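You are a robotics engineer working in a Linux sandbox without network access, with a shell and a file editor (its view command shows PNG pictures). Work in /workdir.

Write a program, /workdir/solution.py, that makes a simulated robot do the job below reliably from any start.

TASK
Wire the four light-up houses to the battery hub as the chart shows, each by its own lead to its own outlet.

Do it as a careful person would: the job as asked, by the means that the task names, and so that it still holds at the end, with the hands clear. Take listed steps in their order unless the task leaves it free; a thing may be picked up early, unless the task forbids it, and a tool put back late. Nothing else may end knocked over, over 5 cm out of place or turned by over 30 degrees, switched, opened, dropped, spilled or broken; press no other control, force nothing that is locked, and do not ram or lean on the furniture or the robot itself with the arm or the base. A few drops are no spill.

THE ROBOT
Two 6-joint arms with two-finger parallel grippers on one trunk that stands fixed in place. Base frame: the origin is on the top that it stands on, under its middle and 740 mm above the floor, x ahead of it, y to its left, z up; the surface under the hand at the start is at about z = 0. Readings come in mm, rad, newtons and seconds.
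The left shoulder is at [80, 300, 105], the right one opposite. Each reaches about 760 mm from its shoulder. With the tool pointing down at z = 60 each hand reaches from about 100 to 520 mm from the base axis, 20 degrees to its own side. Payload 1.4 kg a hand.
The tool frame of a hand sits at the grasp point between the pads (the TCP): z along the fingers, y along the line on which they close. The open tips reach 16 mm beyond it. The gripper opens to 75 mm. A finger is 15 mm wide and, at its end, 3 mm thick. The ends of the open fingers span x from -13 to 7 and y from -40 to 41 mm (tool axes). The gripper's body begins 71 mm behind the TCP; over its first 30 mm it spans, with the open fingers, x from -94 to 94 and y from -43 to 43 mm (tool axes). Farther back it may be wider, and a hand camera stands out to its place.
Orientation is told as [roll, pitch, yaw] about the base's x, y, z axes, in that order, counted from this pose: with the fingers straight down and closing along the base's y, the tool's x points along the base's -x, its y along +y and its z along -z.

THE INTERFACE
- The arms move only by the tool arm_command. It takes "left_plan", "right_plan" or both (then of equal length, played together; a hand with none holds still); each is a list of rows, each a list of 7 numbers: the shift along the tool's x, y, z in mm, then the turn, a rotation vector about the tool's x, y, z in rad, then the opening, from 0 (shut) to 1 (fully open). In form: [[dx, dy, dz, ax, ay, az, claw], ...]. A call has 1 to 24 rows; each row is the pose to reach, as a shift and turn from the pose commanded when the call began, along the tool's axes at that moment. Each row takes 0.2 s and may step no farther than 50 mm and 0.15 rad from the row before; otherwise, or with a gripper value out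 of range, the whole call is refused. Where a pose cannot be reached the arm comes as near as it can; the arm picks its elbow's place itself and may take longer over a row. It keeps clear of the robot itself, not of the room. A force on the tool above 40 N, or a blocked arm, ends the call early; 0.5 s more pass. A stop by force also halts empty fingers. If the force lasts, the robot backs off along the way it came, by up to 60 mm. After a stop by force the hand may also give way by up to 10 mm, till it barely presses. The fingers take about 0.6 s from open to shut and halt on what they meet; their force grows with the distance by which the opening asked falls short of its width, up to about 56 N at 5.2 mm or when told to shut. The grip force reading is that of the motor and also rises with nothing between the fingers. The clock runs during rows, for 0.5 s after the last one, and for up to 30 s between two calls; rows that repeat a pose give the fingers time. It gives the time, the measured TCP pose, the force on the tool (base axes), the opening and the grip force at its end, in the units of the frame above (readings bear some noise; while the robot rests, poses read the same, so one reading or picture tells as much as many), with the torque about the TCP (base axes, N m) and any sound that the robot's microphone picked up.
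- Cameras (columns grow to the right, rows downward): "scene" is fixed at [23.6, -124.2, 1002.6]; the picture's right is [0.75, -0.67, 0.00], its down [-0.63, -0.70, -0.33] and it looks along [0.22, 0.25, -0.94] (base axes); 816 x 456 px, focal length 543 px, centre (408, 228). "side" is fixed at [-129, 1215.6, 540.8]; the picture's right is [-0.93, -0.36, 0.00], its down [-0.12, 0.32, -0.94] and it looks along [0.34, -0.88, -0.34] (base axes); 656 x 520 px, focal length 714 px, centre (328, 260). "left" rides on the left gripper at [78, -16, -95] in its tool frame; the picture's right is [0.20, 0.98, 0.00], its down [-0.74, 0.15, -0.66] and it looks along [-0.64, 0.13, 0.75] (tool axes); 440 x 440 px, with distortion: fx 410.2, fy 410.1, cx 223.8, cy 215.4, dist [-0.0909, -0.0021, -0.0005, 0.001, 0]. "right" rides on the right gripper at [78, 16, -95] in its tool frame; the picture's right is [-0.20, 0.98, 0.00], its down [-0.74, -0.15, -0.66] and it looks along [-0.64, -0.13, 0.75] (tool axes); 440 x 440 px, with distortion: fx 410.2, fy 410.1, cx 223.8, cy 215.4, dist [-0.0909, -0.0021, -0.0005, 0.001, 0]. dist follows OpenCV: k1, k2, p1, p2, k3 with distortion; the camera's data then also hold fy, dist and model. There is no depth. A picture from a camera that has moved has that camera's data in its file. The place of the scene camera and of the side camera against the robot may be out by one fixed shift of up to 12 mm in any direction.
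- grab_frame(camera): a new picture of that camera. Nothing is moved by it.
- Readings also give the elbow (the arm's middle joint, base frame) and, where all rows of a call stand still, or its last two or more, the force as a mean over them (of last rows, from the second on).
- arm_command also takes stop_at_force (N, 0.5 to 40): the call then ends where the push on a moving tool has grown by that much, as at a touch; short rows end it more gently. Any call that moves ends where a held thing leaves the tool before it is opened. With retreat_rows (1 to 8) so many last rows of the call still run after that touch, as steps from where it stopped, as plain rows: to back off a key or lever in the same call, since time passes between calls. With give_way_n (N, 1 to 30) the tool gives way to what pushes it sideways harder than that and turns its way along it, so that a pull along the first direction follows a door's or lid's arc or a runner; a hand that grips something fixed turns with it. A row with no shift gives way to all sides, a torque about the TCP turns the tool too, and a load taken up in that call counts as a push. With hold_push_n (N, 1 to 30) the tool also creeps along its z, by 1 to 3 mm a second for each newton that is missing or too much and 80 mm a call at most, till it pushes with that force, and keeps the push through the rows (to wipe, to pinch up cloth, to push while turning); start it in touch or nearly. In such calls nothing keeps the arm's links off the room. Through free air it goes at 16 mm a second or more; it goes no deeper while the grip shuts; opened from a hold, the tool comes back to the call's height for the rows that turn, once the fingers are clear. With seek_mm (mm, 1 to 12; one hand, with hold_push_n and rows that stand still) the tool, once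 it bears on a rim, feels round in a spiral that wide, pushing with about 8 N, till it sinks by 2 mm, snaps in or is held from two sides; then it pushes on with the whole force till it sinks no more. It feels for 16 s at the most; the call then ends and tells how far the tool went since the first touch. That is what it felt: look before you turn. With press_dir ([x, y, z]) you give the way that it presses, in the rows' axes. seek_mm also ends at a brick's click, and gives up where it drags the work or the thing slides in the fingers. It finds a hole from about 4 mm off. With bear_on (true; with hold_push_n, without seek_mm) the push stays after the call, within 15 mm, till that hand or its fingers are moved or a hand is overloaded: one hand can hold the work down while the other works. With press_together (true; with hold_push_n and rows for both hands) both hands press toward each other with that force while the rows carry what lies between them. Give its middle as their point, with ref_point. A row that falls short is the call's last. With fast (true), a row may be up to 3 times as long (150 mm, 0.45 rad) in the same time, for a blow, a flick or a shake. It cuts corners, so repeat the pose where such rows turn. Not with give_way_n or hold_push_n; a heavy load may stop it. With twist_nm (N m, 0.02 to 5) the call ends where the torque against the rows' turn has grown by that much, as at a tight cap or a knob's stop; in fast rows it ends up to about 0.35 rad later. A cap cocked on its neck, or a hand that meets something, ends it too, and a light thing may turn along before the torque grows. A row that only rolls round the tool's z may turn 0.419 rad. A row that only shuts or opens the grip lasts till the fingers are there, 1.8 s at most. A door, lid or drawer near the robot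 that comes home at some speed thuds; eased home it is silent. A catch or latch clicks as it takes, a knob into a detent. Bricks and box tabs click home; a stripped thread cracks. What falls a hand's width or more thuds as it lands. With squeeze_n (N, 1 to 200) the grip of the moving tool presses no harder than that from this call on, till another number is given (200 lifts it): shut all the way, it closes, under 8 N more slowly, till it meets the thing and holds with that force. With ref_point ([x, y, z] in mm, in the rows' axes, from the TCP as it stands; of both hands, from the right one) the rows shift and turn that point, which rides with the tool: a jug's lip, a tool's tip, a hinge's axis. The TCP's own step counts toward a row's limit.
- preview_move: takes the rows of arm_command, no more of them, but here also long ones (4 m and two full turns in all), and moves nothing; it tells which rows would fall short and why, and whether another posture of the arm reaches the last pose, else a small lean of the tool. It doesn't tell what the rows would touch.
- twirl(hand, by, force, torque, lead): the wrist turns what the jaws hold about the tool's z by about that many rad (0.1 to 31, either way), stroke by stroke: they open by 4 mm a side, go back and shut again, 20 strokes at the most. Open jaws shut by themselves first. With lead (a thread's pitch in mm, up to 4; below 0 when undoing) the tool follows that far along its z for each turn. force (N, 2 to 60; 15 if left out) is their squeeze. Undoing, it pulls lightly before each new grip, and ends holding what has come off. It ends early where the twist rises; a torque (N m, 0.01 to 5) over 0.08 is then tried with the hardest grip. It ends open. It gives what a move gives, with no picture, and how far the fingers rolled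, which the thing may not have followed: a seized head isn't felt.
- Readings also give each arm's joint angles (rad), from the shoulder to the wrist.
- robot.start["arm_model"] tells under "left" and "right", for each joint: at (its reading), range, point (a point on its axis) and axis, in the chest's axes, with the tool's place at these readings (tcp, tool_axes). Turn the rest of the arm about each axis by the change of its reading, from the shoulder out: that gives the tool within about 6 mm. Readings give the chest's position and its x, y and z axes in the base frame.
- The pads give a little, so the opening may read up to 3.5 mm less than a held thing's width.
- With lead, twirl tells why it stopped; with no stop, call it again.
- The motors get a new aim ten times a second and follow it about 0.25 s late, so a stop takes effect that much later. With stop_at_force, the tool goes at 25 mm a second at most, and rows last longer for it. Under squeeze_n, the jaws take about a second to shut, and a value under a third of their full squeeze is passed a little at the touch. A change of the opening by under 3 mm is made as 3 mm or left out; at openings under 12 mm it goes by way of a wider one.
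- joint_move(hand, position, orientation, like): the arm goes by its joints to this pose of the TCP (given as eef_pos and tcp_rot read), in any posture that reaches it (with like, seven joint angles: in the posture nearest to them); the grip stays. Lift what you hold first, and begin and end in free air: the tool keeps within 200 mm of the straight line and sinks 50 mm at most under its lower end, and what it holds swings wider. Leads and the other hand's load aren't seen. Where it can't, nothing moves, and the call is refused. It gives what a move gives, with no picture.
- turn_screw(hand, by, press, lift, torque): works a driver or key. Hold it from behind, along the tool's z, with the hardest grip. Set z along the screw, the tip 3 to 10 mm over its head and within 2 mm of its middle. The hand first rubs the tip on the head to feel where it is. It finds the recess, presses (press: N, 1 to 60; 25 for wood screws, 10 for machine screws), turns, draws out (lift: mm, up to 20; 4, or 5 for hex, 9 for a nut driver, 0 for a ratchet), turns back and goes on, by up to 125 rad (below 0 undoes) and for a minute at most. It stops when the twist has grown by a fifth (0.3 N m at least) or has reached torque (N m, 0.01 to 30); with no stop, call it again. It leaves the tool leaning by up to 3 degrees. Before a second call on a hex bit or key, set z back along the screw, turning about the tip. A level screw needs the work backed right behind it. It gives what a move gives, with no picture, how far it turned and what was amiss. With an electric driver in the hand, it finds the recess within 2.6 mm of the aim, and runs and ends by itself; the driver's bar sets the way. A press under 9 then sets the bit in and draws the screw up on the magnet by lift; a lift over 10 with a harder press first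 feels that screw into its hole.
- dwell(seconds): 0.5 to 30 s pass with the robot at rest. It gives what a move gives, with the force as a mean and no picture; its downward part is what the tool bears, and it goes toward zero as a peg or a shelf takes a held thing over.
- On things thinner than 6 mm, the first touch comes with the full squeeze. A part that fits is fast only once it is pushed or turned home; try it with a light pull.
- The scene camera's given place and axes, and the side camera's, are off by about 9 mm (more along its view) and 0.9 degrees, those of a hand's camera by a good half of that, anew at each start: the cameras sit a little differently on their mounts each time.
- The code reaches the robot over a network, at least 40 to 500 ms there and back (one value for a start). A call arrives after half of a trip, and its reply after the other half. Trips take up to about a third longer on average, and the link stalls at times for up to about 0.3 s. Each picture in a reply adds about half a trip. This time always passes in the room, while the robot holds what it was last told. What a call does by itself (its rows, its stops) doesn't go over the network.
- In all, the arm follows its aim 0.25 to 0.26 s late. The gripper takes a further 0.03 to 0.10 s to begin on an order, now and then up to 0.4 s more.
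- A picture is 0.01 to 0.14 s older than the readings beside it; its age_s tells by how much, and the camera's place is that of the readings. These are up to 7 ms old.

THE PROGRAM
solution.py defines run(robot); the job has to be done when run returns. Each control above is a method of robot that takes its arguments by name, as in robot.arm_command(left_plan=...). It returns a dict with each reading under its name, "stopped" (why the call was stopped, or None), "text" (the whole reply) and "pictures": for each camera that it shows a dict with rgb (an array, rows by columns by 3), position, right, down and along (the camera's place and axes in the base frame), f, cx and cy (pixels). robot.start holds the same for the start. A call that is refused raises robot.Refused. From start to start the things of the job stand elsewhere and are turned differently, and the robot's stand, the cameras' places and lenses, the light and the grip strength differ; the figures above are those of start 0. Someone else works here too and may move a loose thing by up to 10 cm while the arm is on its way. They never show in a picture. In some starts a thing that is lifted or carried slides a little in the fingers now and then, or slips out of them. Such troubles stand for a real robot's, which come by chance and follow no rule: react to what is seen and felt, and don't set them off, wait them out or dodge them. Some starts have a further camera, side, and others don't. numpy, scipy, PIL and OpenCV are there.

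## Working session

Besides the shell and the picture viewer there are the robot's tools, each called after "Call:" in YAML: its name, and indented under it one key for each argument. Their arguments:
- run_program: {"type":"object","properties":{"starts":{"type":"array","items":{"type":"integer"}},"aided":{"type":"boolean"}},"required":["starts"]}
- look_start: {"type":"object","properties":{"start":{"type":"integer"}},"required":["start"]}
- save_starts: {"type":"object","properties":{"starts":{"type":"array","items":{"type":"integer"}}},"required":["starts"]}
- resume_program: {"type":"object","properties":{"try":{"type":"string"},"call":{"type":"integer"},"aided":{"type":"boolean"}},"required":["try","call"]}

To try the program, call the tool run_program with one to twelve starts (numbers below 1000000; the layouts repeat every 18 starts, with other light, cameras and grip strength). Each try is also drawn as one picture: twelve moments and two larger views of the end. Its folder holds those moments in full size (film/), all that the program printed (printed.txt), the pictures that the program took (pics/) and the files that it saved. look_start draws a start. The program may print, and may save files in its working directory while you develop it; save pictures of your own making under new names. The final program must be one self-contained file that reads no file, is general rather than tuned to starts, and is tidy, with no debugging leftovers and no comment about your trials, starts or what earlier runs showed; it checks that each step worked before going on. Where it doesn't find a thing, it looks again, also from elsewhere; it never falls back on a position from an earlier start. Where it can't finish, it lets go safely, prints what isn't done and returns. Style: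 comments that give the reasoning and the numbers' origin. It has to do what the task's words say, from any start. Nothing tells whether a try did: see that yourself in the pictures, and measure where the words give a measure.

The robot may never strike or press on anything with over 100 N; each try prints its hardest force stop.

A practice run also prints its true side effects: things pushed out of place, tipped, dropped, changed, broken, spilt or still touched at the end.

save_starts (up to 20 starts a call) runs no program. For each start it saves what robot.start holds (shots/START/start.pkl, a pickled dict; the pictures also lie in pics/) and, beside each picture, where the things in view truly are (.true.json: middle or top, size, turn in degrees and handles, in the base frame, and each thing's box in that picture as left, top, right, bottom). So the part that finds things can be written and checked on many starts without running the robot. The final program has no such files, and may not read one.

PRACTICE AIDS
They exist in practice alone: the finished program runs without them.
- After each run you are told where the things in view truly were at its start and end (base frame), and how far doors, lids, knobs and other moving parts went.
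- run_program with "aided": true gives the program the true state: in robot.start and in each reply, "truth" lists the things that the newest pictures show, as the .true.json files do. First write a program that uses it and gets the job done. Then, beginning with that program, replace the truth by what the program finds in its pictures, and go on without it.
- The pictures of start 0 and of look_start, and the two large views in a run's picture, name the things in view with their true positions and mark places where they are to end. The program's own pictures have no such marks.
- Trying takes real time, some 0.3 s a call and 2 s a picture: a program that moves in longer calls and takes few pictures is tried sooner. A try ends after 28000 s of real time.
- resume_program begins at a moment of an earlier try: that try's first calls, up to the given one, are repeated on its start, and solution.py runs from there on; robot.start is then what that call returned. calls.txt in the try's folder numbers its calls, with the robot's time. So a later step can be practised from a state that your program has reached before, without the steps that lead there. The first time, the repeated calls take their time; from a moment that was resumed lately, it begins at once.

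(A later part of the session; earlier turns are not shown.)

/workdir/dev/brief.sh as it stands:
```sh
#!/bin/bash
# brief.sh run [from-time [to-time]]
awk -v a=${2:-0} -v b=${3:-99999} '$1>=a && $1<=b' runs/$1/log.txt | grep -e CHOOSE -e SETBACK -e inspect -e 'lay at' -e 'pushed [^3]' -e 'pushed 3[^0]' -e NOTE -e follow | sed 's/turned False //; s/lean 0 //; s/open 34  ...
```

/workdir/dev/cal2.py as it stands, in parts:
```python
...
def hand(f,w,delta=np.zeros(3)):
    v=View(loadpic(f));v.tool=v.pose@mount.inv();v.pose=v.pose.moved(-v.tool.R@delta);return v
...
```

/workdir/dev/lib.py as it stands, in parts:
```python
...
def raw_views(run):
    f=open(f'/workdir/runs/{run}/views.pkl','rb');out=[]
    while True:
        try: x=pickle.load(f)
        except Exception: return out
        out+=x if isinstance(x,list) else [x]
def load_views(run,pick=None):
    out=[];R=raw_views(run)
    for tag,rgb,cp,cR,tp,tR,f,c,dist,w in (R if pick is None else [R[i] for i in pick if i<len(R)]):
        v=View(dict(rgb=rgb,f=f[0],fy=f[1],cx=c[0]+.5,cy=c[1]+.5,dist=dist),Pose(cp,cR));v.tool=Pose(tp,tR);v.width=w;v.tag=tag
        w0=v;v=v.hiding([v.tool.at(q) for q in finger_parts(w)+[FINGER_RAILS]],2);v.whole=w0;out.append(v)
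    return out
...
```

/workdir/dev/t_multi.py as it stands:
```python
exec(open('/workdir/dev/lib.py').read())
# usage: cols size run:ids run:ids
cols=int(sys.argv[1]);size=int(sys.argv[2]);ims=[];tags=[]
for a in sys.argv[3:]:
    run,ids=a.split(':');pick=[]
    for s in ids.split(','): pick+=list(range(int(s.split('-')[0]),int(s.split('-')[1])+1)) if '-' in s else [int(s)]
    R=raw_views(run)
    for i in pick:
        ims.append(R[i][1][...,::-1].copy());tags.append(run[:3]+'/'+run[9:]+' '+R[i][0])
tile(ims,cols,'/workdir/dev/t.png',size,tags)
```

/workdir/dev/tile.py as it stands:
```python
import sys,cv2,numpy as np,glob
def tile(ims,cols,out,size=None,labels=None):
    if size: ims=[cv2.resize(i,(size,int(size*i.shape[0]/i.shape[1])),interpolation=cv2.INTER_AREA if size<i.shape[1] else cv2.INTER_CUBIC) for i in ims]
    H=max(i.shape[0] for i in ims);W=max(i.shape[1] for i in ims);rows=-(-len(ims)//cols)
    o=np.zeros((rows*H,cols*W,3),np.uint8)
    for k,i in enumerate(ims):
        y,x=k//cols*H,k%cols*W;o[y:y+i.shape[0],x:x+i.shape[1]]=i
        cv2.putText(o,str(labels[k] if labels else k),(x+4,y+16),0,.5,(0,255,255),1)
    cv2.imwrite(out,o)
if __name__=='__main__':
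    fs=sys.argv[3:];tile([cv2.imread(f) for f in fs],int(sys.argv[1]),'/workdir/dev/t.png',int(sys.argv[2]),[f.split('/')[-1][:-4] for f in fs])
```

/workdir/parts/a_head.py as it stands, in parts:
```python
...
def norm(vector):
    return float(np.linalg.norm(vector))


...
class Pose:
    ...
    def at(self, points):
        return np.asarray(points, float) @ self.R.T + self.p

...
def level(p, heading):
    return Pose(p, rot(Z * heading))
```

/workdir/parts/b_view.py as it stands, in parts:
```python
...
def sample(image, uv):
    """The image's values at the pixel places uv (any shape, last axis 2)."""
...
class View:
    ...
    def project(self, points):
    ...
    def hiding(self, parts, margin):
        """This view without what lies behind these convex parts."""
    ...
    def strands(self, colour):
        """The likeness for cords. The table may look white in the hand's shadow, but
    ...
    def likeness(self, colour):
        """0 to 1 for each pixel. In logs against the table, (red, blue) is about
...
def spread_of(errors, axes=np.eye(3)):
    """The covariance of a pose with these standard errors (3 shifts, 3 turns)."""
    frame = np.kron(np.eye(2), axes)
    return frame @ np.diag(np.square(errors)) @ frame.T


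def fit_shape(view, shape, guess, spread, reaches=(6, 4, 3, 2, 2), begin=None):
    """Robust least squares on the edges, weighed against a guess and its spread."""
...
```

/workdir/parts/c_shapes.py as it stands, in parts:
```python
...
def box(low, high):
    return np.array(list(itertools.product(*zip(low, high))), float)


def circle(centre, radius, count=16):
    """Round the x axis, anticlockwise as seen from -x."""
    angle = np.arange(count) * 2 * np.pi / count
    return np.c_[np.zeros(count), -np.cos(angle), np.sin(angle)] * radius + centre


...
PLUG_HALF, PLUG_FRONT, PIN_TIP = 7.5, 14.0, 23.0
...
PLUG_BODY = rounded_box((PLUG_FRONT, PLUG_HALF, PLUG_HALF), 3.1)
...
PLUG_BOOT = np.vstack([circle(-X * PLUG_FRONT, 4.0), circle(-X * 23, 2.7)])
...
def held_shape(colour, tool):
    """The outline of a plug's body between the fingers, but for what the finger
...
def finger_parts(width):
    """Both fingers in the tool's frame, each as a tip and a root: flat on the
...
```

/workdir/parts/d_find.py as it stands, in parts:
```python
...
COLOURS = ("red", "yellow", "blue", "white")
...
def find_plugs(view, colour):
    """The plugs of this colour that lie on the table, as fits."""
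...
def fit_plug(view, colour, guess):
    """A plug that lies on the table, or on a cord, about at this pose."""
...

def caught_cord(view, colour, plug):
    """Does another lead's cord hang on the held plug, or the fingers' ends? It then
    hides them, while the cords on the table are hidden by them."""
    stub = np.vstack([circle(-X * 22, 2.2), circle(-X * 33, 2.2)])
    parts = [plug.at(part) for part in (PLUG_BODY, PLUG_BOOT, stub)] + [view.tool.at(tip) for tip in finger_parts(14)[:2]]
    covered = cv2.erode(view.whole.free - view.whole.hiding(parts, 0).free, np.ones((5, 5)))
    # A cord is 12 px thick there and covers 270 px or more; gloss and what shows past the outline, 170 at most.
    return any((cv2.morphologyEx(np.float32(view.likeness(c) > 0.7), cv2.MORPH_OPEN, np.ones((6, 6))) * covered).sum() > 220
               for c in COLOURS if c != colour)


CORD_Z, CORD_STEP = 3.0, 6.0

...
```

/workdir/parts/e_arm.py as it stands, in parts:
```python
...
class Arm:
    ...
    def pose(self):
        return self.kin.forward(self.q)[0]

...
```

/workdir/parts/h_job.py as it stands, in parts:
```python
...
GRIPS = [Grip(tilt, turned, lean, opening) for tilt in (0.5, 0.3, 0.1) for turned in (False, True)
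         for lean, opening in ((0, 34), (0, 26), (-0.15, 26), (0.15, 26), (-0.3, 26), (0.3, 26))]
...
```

View /workdir/dev/t.png

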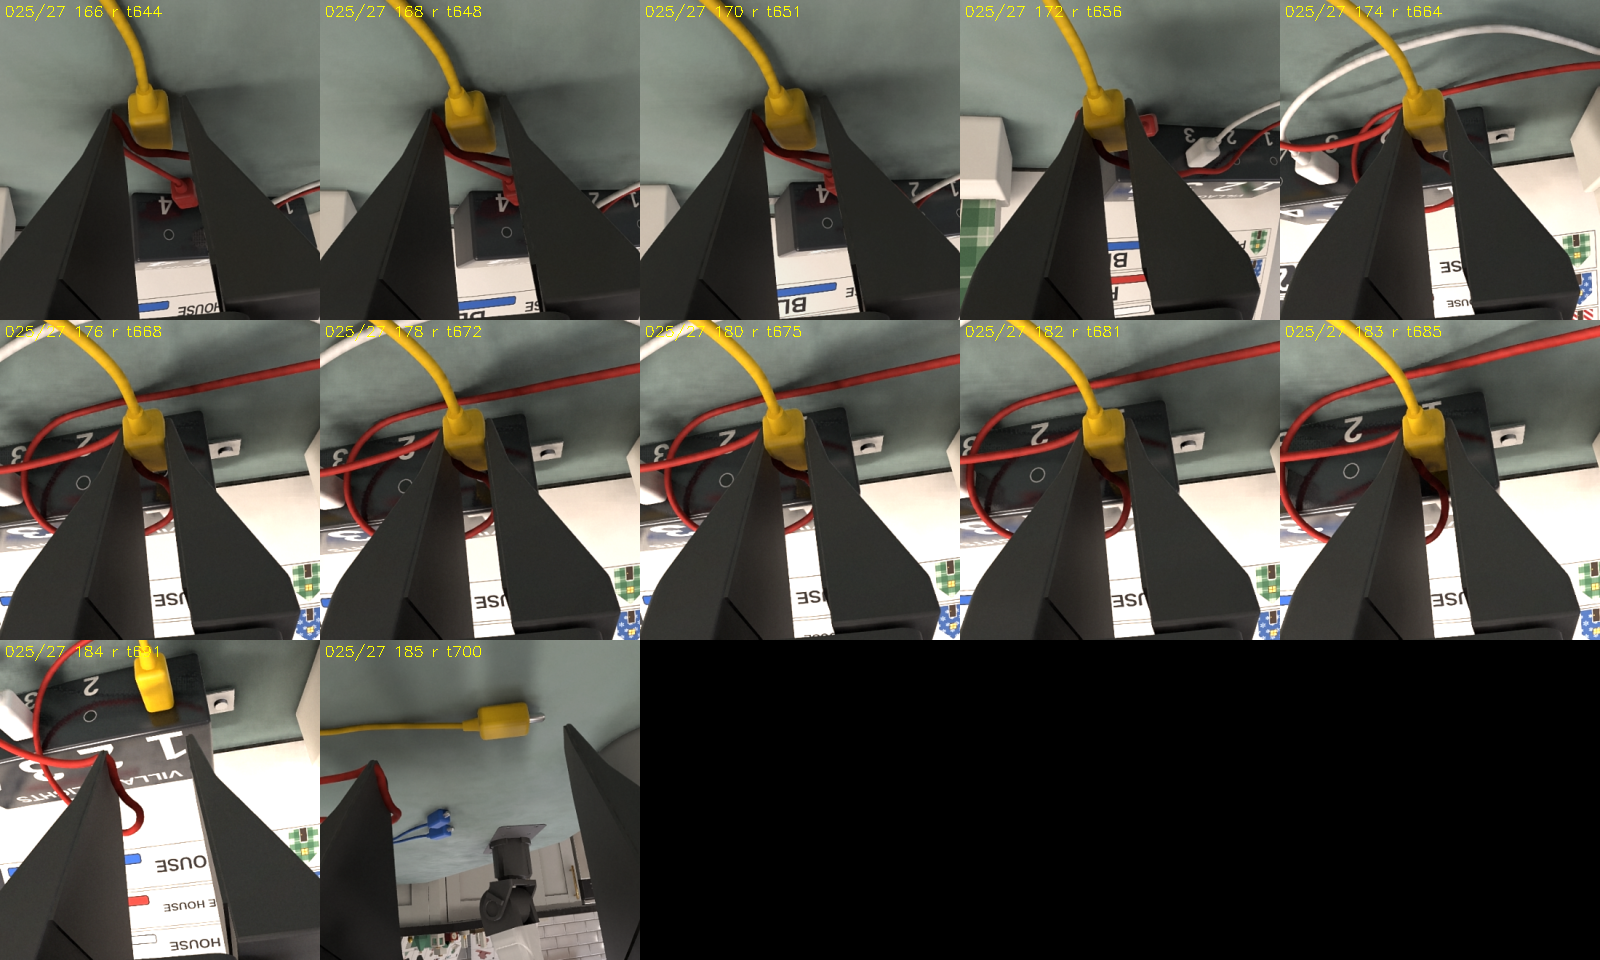

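```bash
cd /workdir && bash dev/brief.sh 025_start31 195 330; grep -n -B4 'no longer where' runs/025_start31/log.txt | grep -e note -e SETBACK -e fit | cut -c1-170; grep -c 'not held well' runs/0*/log.txt | grep -v ':0'; grep -h 'not held well' runs/0*/log.txt
```

```text
 213 v53 inspect white its house [-0.4 0.2 0. ] [0.2 -0.7 -0.2] support 0.99 92 inside 1.0
 213 v53 CHOOSE white [251. 62. 9] -126 left outlet 3 1.9
 221 v54 SETBACK the white plug is no longer where it was
 229 v55 CHOOSE white [246. 62. 10] -127 left outlet 3 2.0
 236 v56 SETBACK the white plug is no longer where it was
 240 v57 CHOOSE white [249. 63. 10] -125 left open 26 outlet 3 3.7
 244 v58 SETBACK the white plug is no longer where it was
 248 v59 CHOOSE white [248. 62. 9] -126 left outlet 3 2.9
 253 v60 SETBACK the white plug is no longer where it was
 264 v62 follow white 27 [328. 228. 3] True
 267 v63 follow white 17 [394. 224. 3] False
 267 v63 CHOOSE cord white end [267. 84. 3] at [295. 151. 3] to [340. 260. 7.5] left tilt 0.3 open 17
 284 v69 NOTE pinched 2.9
 309 v72 CHOOSE blue [220. 50. 9] -115 left tilt 0.3 lean -0.15 open 26 None 5.7
 314 v73 NOTE cords [12. 13] landing 0
 328 v80 lay at [180. -40. 7.5] -103
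142-  221 v54     note red [[322,-90, 7], 59, 0.85, 31)]
143-  221 v54     note blue [[177,-38, 5], -112, 0.89, 36)]
144:  221 v54  SETBACK the white plug is no longer where it was
151-  236 v56     note red [[286,-63, 7], 72, 0.79, 32)]
152-  236 v56     note yellow [[205,-130, 10], 77, 0.8, 33)]
153-  236 v56     note blue [[179,-36, 6], -112, 0.89, 37)]
154:  236 v56  SETBACK the white plug is no longer where it was
158-  240 v57     note white [[249,63,10], -125, 0.77, 76)]
161-  244 v58     note blue [[179,-37, 5], -112, 0.88, 36)]
162:  244 v58  SETBACK the white plug is no longer where it was
167-  248 v59     note white [[248,62, 9], -126, 0.74, 82)]
170-  253 v60     note blue [[179,-37, 5], -112, 0.88, 37)]
171:  253 v60  SETBACK the white plug is no longer where it was
359-  534 v142    note yellow [[167,-60, 4], -175, 0.74, 70)]
360:  534 v142 SETBACK the yellow plug is no longer where it was
runs/014_start12/log.txt:1
runs/015_start0/log.txt:1
runs/017_start10/log.txt:1
runs/017_start14/log.txt:1
runs/017_start6/log.txt:1
  370 v108 SETBACK the yellow plug is not held well: the fingers are 0.0 mm apart
  679 v142 SETBACK the blue plug is not held well: the fingers are 0.0 mm apart
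  496 v117 SETBACK the red plug is not held well: the fingers are 19.4 mm apart
  362 v81  SETBACK the white plug is not held well: the fingers are 0.0 mm apart
  744 v148 SETBACK the yellow plug is not held well: the fingers are 5.2 mm apart
```

```bash
cd /workdir && cat parts/d_find.py | sed -n 1,116p; bash dev/brief.sh 025_start26 380 680
```

```text
# ---------------------------------------------------------------- finding things

COLOURS = ("red", "yellow", "blue", "white")


def find_camera(picture, mount, width):
    """Where a hand's camera truly sits on the tool, from the fingers' outline.
    It may be 20 mm off along its view and 15 mm (44 px) across."""
    view, stated, shape = View(picture), mount.inv(), finger_shape(width)
    view.pose = Pose()
    tries = []
    for depth in range(-24, 25, 4):
        pose = stated.moved(stated.p / norm(stated.p) * depth)
        score, shift = slide(view, shape, pose, 48)
        tries.append((score, pose.moved(np.r_[shift, 0] / view.scale(pose.p))))
    tries.sort(key=lambda t: -t[0])
    doubt = spread_of([4, 4, 8, 0.007, 0.007, 0.007])
    best = max((fit_shape(view, shape, stated, doubt, (8, 6, 4, 3, 2, 2), pose) for _, pose in tries[:3]),
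               key=lambda fit: fit.support)
    return best.pose.inv() if best.support > 0.65 else None


def search(view, shape, guesses, turns=(-0.07, 0, 0.07)):
    """Fits of a shape from guesses that may be 50 px off across the view, a
    tenth along it, and turned; one for each place, the best first."""
    tries = []
    for guess, nearer, turn in itertools.product(guesses, (-0.07, 0, 0.07), turns):
        pose = Pose(guess.p + nearer * (view.pose.p - guess.p), rot(Z * turn) @ guess.R)
        score, shift = slide(view, shape, pose, 50)
        tries.append((score, pose.moved(view.pose.R[:, :2] @ shift / view.scale(pose.p))))
    fits, begun = [], []
    for score, pose in sorted(tries, key=lambda t: -t[0]):
        spot = view.project(pose.p)
        if score > 0.15 and len(begun) < 9 and sum(norm(spot - other) < 25 for other in begun) < 3:
            begun.append(spot)
            fits.append(fit_shape(view, shape, pose, spread_of([20, 20, 20, 0.06, 0.06, 0.1]), (10, 8, 6, 4, 3, 2, 2)))
    fits.sort(key=lambda fit: -fit.support * min(fit.count, 150))
    return [fit for k, fit in enumerate(fits) if all(norm(fit.pose.p - f.pose.p) > 50 for f in fits[:k])]


def plug_score(view, colour, pose, shifts):
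    """For each shift in pixels, how well the colour fills a plug at this pose:
    1 if it lies all inside the outline and along the cord, and nowhere round."""
    like, step = view.likeness(colour), 1.5 * view.scale(pose.p)
    groups = plug_shape(colour)(view, pose)
    points, normal = (np.concatenate([g[k] for g in groups[:PIN]]) for k in (0, 1))
    uv = view.project(pose.at(points))
    ends = view.project(pose.at(np.outer([-20, -24, -28, -32, 20, 24, 28, 32], X)))
    inside = np.vstack([uv - step * normal, np.repeat(ends[:4], 2, axis=0)]) + shifts[:, None]
    outside = np.vstack([uv + step * normal, np.repeat(ends[4:], 2, axis=0)]) + shifts[:, None]
    seen = sample(view.free, inside) * sample(view.free, outside)
    # What is hidden counts as a poor match.
    return (seen * (sample(like, inside) - sample(like, outside)) + 0.25 * (1 - seen)).mean(axis=1)


def cord_end(view, colour, pose):
    """From -1 to 1: how much more of the colour shows behind a plug at this pose,
    where its boot and cord belong, than ahead of it."""
    along = np.r_[-31:-16:2.0, 17:32:2.0]
    uv = view.project(pose.at(np.outer(along, X)))
    body = cv2.convexHull(view.project(pose.at(PLUG_BODY)).astype(np.float32))
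    seen = np.array([cv2.pointPolygonTest(body, tuple(p), True) < -2 for p in uv.tolist()])
    if colour != "white":       # the nearer of pin and boot shows against the body too
        seen |= (abs(along) < PIN_TIP) & (along * pose.inv().at(view.pose.p)[0] > 0)
    like = sample(view.likeness(colour), uv)
    return float(np.mean(seen * sample(view.free, uv) * np.sign(along) * (1 - 2 * like)))


def find_plugs(view, colour):
    """The plugs of this colour that lie on the table, as fits."""
    mask = (view.likeness(colour) * view.free > 0.5).astype(np.uint8)
    thick = cv2.GaussianBlur(cv2.distanceTransform(cv2.morphologyEx(mask, cv2.MORPH_CLOSE, np.ones((3, 3))),
                                                   cv2.DIST_L2, 5), (0, 0), 1.5)
    rows, cols = np.nonzero((thick >= cv2.dilate(thick, np.ones((7, 7)))) & (thick > 3))
    grid = np.array(list(itertools.product(range(-6, 7, 2), repeat=2)), float)
    fits, tried = [], []
    for k in np.argsort(-thick[rows, cols]):
        uv = np.array([cols[k], rows[k]], float)
        place = view.on_level(uv, PLUG_HALF)
        scale = view.scale(place)
        # A cord is 1.8 mm thick from its middle, a plug 7.5 to 11.
        if (scale < 0.9 or not 3.5 < thick[rows[k], cols[k]] / scale < 14 or place[0] > 560
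                or any(norm(place - other) < 12 for other in tried)):
            continue
        tried.append(place)
        tries = []
        for heading in np.arange(24) * np.pi / 12:
            scores = plug_score(view, colour, level(place, heading), grid * scale)
            tries.append((scores.max(), level(view.on_level(uv + grid[scores.argmax()] * scale, PLUG_HALF), heading)))
        tries.sort(key=lambda t: -t[0])
        if tries[0][0] < 0.35:
            continue
        best = max((fit_plug(view, colour, pose) for _, pose in tries[:4]), key=lambda fit: fit.rating)
        # The body is alike at both ends, so weigh the plug against its reverse.
        pair = [best, fit_plug(view, colour, best.pose @ level((0, 0, 0), np.pi))]
        merits = [fit.rating + 0.3 * cord_end(view, colour, fit.pose) for fit in pair]
        best = pair[np.argmax(merits)]
        best.reverse, best.sureness = pair[np.argmin(merits)].pose, min(np.ptp(merits), 0.25)
        if best.rating > 0.5 and all(norm(best.pose.p - f.pose.p) > 12 for f in fits):
            fits.append(best)
    return fits


def fit_plug(view, colour, guess):
    """A plug that lies on the table, or on a cord, about at this pose."""
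    scale = view.scale(guess.p)
    reach = max(3, round(2.5 * scale))
    flat, doubt = level([*guess.p[:2], PLUG_HALF], guess.heading), spread_of([12, 12, 4, 0.05, 0.05, 0.2])
    fit = fit_shape(view, plug_shape(colour), flat, doubt, (reach, reach, 3, 2, 2), guess)
    if scale > 2:       # from close by, glossy faces show their true edges beyond the colour
        fit = fit_shape(view, plug_shape(colour, bounding), flat, doubt, (3, 2, 2), fit.pose)
    fit.rating = (fit.support + plug_score(view, colour, fit.pose, np.zeros((1, 2)))[0]) / 2
    return fit


 390 v119 inspect red its house [1.1 0.4 -0.3] [3.9 0.7 1.2] support 0.99 92 inside 1.0
 390 v119 NOTE orders [('yb', 0.0), ('by', 10.2)]
 390 v119 CHOOSE yellow [232. -102. 10] 63 right outlet 1 2.6
 402 v120 SETBACK the yellow plug is no longer where it was
 418 v126 CHOOSE yellow [218. -10. 6] 57 right lean 0.15 open 26 outlet 1 5.1
 431 v132 SETBACK the fingers do not get down by the yellow plug
 462 v138 CHOOSE yellow [227. -22. 8] 64 right outlet 1 3.7
 478 v139 SETBACK the yellow plug needs another grip
 478 v139 NOTE no grip [[216,-12,10], 58), [230,-23, 9], 65)]
 482 v140 follow yellow 14 [164. -101. 3] True
 485 v141 follow yellow 14 [135. -173. 3] True
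 500 v142 follow yellow 32 [184. -164. 3] False
 500 v142 CHOOSE cord yellow end [202. -33. 3] at [184. -64. 3] to [200. -180. 7.5] left open 17
 518 v151 NOTE pinched 2.0
 537 v153 follow yellow 79 [236. -92. 3] False
 537 v153 SETBACK no hand can get at the yellow cord
 537 v153 CHOOSE yellow [233. -76. 9] 87 right lean -0.15 open 26 outlet 1 3.8
 594 v170 inspect yellow outlet 1 [0.4 -0.1 0.4] [1.4 -0.1 0.2] support 1.0 90 inside 1.0
 594 v170 CHOOSE yellow [217. -121. 9] 60 right tilt 0.3 None 4.7
 600 v171 SETBACK the yellow plug is no longer where it was
 600 v171 CHOOSE yellow [170. -69. 10] 89 right None 4.7
 615 v177 lay at [240. -80. 7.5] 0
 627 v179 CHOOSE yellow [228. -70. 10] 13 left its house 2.6
 640 v180 NOTE cords [10. 11] landing -5
```

```bash
cd /workdir && python3 dev/t_multi.py 4 400 025_start31:54-57,59,60 025_start26:120,121,126,127,139,153; awk '$1>=213 && $1<=254' runs/025_start31/log.txt | cut -c1-150; grep -B6 'not held well' runs/017_start14/log.txt runs/015_start0/log.txt | cut -c1-170
```

```text
  213 v53      sight [423.  297.9  -1.1] [0.3 -0.1 -0.1] 1.0 172
  213 v53    inspect white its house [-0.4  0.2  0. ] [0.2 -0.7 -0.2] support 0.99 92 inside 1.0
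  213 v53  CHOOSE white [251.  62.   9] -126 left tilt 0.5 turned False lean 0 open 34 outlet 3 1.9
  221 v53    travel left 2 legs to [264.  80.  64] miss [-0.5  0.  -0.5]
  221 v54     note red [[322,-90, 7], 59, 0.85, 31)]
  221 v54     note blue [[177,-38, 5], -112, 0.89, 36)]
  221 v54  SETBACK the white plug is no longer where it was
  229 v54    travel left 1 legs to [227.  65. 136] miss [0.3 -0.   0.6]
  229 v55   hunt white [260.   60.    7.5] True
  229 v55     note red [[283,-58, 8], 74, 0.96, 73), [320,-88, 7], 63, 0.76, 56)]
  229 v55     note white [[246,62,10], -127, 0.86, 83)]
  229 v55  CHOOSE white [246.  62.  10] -127 left tilt 0.5 turned False lean 0 open 34 outlet 3 2.0
  236 v55    travel left 1 legs to [260.  80.  65] miss [-0.7 -0.5 -1.3]
  236 v56     note red [[286,-63, 7], 72, 0.79, 32)]
  236 v56     note yellow [[205,-130, 10], 77, 0.8, 33)]
  236 v56     note blue [[179,-36, 6], -112, 0.89, 37)]
  236 v56  SETBACK the white plug is no longer where it was
  240 v56    travel left 1 legs to [233.  93. 136] miss [0.5 0.4 0.7]
  240 v57   hunt white [240.   60.    7.5] True
  240 v57     note red [[286,-59, 7], 73, 0.97, 39), [324,-89, 6], 61, 0.93, 44)]
  240 v57     note white [[249,63,10], -125, 0.77, 76)]
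  240 v57  CHOOSE white [249.  63.  10] -125 left tilt 0.5 turned False lean 0 open 26 outlet 3 3.7
  244 v57    travel left 1 legs to [261.  81.  66] miss [-1.3 -0.4 -0.1]
  244 v58     note blue [[179,-37, 5], -112, 0.88, 36)]
  244 v58  SETBACK the white plug is no longer where it was
  248 v58    travel left 1 legs to [223.  89. 136] miss [0.4  0.2 -0.3]
  248 v59   hunt white [240.   60.    7.5] True
  248 v59     note red [[286,-59, 7], 74, 0.97, 46), [323,-88, 7], 63, 0.9, 45)]
  248 v59     note blue [[182,-27,11], -112, 0.93, 51)]
  248 v59     note white [[248,62, 9], -126, 0.74, 82)]
  248 v59  CHOOSE white [248.  62.   9] -126 left tilt 0.5 turned False lean 0 open 34 outlet 3 2.9
  253 v59    travel left 1 legs to [261.  80.  64] miss [-1.1 -0.6 -0.5]
  253 v60     note blue [[179,-37, 5], -112, 0.88, 37)]
  253 v60  SETBACK the white plug is no longer where it was
runs/017_start14/log.txt-  356 v78       fit [293.2 336.3  19.3] -47 0.68 78
runs/017_start14/log.txt-  356 v78     down 19 0 miss [0.2 -0.3  1.1] [-3.9  2.   0.8] [-18. -18. -13.  19.  13.   9]
runs/017_start14/log.txt-  358 v79       fit [291.5 337.8  19.2] -49 0.73 84
runs/017_start14/log.txt-  358 v79     down 0 0 miss [-0.6  0.7  2.2] [-1.3  3.  -0.9] [-18. -20. -10.  18.  13.   9]
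runs/017_start14/log.txt-  360 v80       fit [291.9 336.3  19.1] -50 0.72 83
runs/017_start14/log.txt-  360 v80     down 0 0 miss [0.5 -0.7  1.4] [-0.4  1.4 -0.7] [-18. -22. -10.  17.  13.  14]
runs/017_start14/log.txt:  362 v81  SETBACK the white plug is not held well: the fingers are 0.0 mm apart
--
runs/015_start0/log.txt-  669 v139      fit [300.8 254.8   6.5] 0 0.62 67
runs/015_start0/log.txt-  669 v139    down 0 0 miss [27.   4.2 -0.9] [-0.8 -13.5  -5.4]
runs/015_start0/log.txt-  673 v140      fit [304.  256.1   7.4] 0 0.6 66
runs/015_start0/log.txt-  673 v140    down 0 0 miss [27.9  2.7  0.6] [0.3 -4.1  1.4]
runs/015_start0/log.txt-  676 v141      fit [318.2 254.9   5.2] 23 0.46 58
runs/015_start0/log.txt-  676 v141    down 0 0 miss [12.  -9.5 -3.8] [-1.  -0.2 23.2]
runs/015_start0/log.txt:  679 v142 SETBACK the blue plug is not held well: the fingers are 0.0 mm apart
```

View /workdir/dev/t.png

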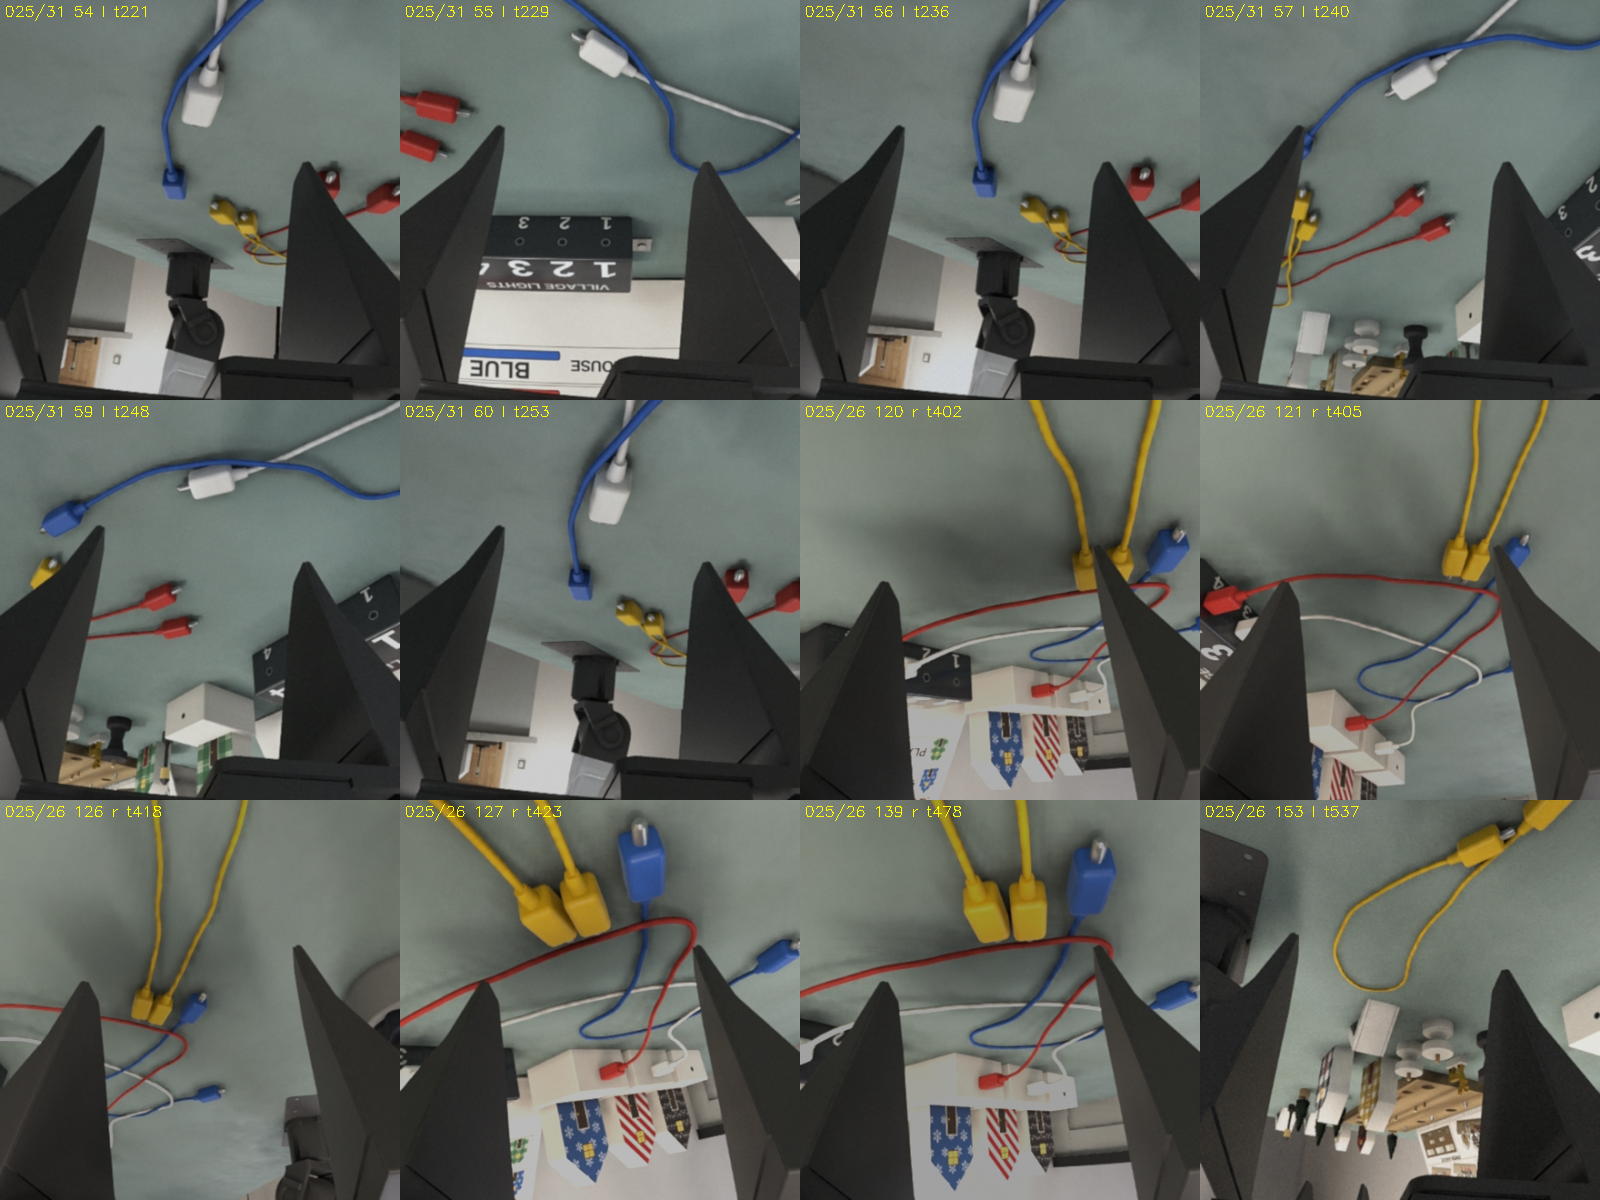

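```bash
cd /workdir && cat > dev/t2.py <<'E'
exec(open('/workdir/dev/lib.py').read())
V=load_views('025_start31',[54,56,58,60,55]);ims=[]
for v in V:
    f=find_plugs(v,'white');print(v.tag,[(x.pose.p.round(),round(np.degrees(x.pose.heading)),round(float(x.rating),2),round(x.support,2),x.count) for x in f])
    g=fit_plug(v,'white',level([248,62,8],np.radians(-126)));print('   direct',g.pose.p.round(),round(float(g.rating),2),round(g.support,2),g.count)
    ims.append(np.dstack([v.likeness('white')*255,v.strands('white')*255,v.strands('white')*255]).astype(np.uint8))
tile(ims,5,'/workdir/dev/t.png',320,[v.tag for v in V])
E
python3 dev/t2.py
```

```text
54 l t221 [(array([248.,  60.,   8.]), -127, 0.71, 0.78, 69)]
   direct [248.  59.   8.] 0.72 0.81 68
56 l t236 [(array([250.,  62.,   9.]), -126, 0.67, 0.71, 70)]
   direct [249.  61.   9.] 0.69 0.75 71
58 l t244 [(array([250.,  61.,   9.]), -126, 0.71, 0.77, 71)]
   direct [249.  61.   9.] 0.7 0.76 72
60 l t253 [(array([250.,  61.,   9.]), -126, 0.7, 0.78, 70)]
   direct [250.  61.   9.] 0.7 0.78 71
55 l t229 [(array([246.,  62.,  10.]), -127, 0.86, 0.86, 83), (array([512., -46.,   6.]), 25, 0.54, 0.77, 27)]
   direct [246.  62.  10.] 0.86 0.86 83
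```

View /workdir/dev/t.png

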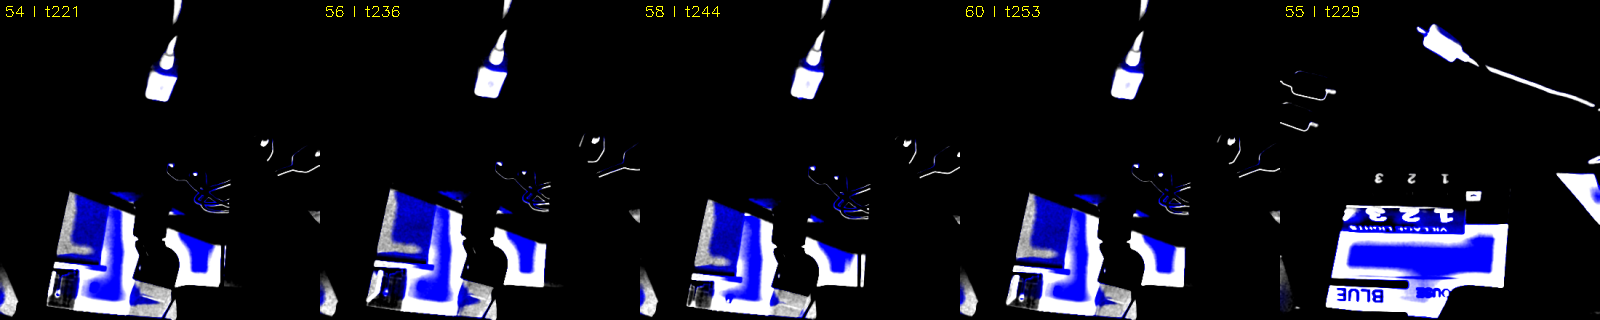

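```bash
cd /workdir && cat dev/ed.py && python3 - <<'E'
import sys;sys.path.insert(0,'/workdir/dev');from ed import ed
s=open('parts/d_find.py').read()
a=s.index('def caught_cord');b=s.index('CORD_Z, CORD_STEP')
s=s[:a]+'''def hanging_cord(view, colour, plug):
    """Another lead's cord that hangs on the held plug: its colour and its place along the
    plug, or None. It hides the plug or the fingers' ends, while they hide cords on the table."""
    stub = np.vstack([circle(-X * 22, 2.2), circle(-X * 33, 2.2)])
    fingers = [view.tool.at(part) for part in finger_parts(14)]
    parts = [plug.at(part) for part in (PLUG_BODY, PLUG_BOOT, stub)] + fingers[:2]
    covered = cv2.erode(view.whole.free - view.whole.hiding(parts, 0).free, np.ones((5, 5)))
    beside = view.whole.hiding([np.vstack(parts + fingers)], 4).free
    for other in set(COLOURS) - {colour}:
        count, pieces = cv2.connectedComponents(cv2.morphologyEx(np.uint8(view.strands(other) > 0.7), cv2.MORPH_OPEN, np.ones((6, 6))))
        # Gloss looks white too, but does not run on beside the hand.
        mask = np.isin(pieces, [k for k in range(1, count) if other != "white" or beside[pieces == k].sum() > 100])
        rows, cols = np.nonzero(mask * covered)
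        if len(rows) > 220:     # a cord is 12 px thick there and covers 270 px or more
            along = np.arange(-36, 24, 2.0)
            top = view.project(plug.at(np.outer(along, X) + np.outer(np.where(along > -PLUG_FRONT, PLUG_HALF + 2, 5), Z)))
            return other, along[np.linalg.norm(top - [cols.mean(), rows.mean()], axis=1).argmin()]
    return None


'''+s[b:]
open('parts/d_find.py','w').write(s)
E
grep -n -A16 '^def finger_parts' parts/c_shapes.py; grep -n -A14 '^def held_shape' parts/c_shapes.py; grep -n 'CORD_LENGTH =' parts/*.py
cat > dev/t_hang.py <<'E'
exec(open('/workdir/dev/lib.py').read())
ims=[];tags=[];n=0
for run in sorted(glob.glob('/workdir/runs/0*/views.pkl')):
    run=run.split('/')[-2]
    if run<sys.argv[1]: continue
    R=raw_views(run);pick=[i for i,r in enumerate(R) if 11.5<r[-1]<15.5 and r[4][2]>48 and r[4][0]<345]
    for v in load_views(run,pick):
        best=None
        for g in (GRIPS[0],GRIPS[6],GRIPS[12],GRIPS[18],GRIPS[24],GRIPS[30]):
            pose=v.tool@g.held
            if abs(pose.R[2,0])>.12: continue
            c=max(COLOURS,key=lambda c:sample(v.likeness(c),v.project(pose.at(box((-12,-4,3),(8,4,7))))).mean())
            f=fit_shape(v.whole,held_shape(c,v.tool),pose,spread_of([3,.15,3,.03,.08,.015],pose.R),(6,4,3,2,2))
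            if best is None or f.support>best[0].support: best=(f,c)
        if best is None: continue
        n+=1;h=hanging_cord(v,best[1],best[0].pose)
        if h: ims.append(v.rgb.clip(0,255).astype(np.uint8)[...,::-1].copy());tags.append(f"{run[:3]}/{run[9:]} {v.tag.split()[0]} {h[0]} {h[1]:.0f}")
print(n,len(ims));tile(ims[:42],7,'/workdir/dev/t.png',240,tags[:42])
E
time python3 dev/t_hang.py 015
```

```text
def ed(name,*pairs):
    import glob
    p=glob.glob(f'/workdir/parts/{name}*.py')[0];s=open(p).read()
    for a,b in zip(pairs[::2],pairs[1::2]):
        if isinstance(a,tuple):
            assert s.count(a[0])==1,(name,s.count(a[0]),a[0]);i=s.index(a[0]);j=s.index(a[1],i+1) if a[1] else len(s);s=s[:i]+b+s[j:]
        else:
            assert s.count(a)==1,(name,s.count(a),a);s=s.replace(a,b)
    open(p,'w').write(s)
59:def finger_parts(width):
60-    """Both fingers in the tool's frame, each as a tip and a root: flat on the
61-    camera's side, wedge-shaped ahead and outside."""
62-    knee = [(7, 1, -11), (7, 7.6, -11), (-28.4, 0.8, -11), (-28.4, 3, -11)]
63-    tip = [(7, -0.1, 16), (7, 2.9, 16), (-2.8, -0.1, 16), (-10.7, 0.1, 10.8)]
64-    root = [(7, 22.8, -47.4), (1.8, 27.8, -54.7), (1.8, 2.7, -54.7), (-60, 1.7, -50), (-60, 8, -50)]
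65-    return [(np.array(part + knee) + Y * width / 2) * [1, side, 1] for part in (tip, root) for side in (-1, 1)]
66-
67-
68-FINGER_RAILS = box((-50, -100, -80), (8, 100, -66))
69-
70-
71-def strung(corners, gap=9):
72-    """Points along a line through these corners."""
73-    corners = np.array(corners, float)
74-    return np.vstack([np.linspace(a, b, int(norm(b - a) / gap) + 2) for a, b in zip(corners, corners[1:])])
75-
50:def held_shape(colour, tool):
51-    """The outline of a plug's body between the fingers, but for what the finger
52-    on the camera's side hides."""
53-    def shape(view, pose):
54-        finger = min((tool.at(tip) for tip in finger_parts(14)[:2]), key=lambda tip: norm(tip[0] - view.pose.p))
55-        return [(*silhouette(view, pose, PLUG_BODY, 1.5, [PLUG_BOOT, pose.inv().at(finger)]), bounding(colour))]
56-    return shape
57-
58-
59-def finger_parts(width):
60-    """Both fingers in the tool's frame, each as a tip and a root: flat on the
61-    camera's side, wedge-shaped ahead and outside."""
62-    knee = [(7, 1, -11), (7, 7.6, -11), (-28.4, 0.8, -11), (-28.4, 3, -11)]
63-    tip = [(7, -0.1, 16), (7, 2.9, 16), (-2.8, -0.1, 16), (-10.7, 0.1, 10.8)]
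64-    root = [(7, 22.8, -47.4), (1.8, 27.8, -54.7), (1.8, 2.7, -54.7), (-60, 1.7, -50), (-60, 8, -50)]
parts/c_shapes.py:23:CORD_LENGTH = 470.0
430 26
real	0m18.152s
user	0m16.118s
sys	0m2.470s
```

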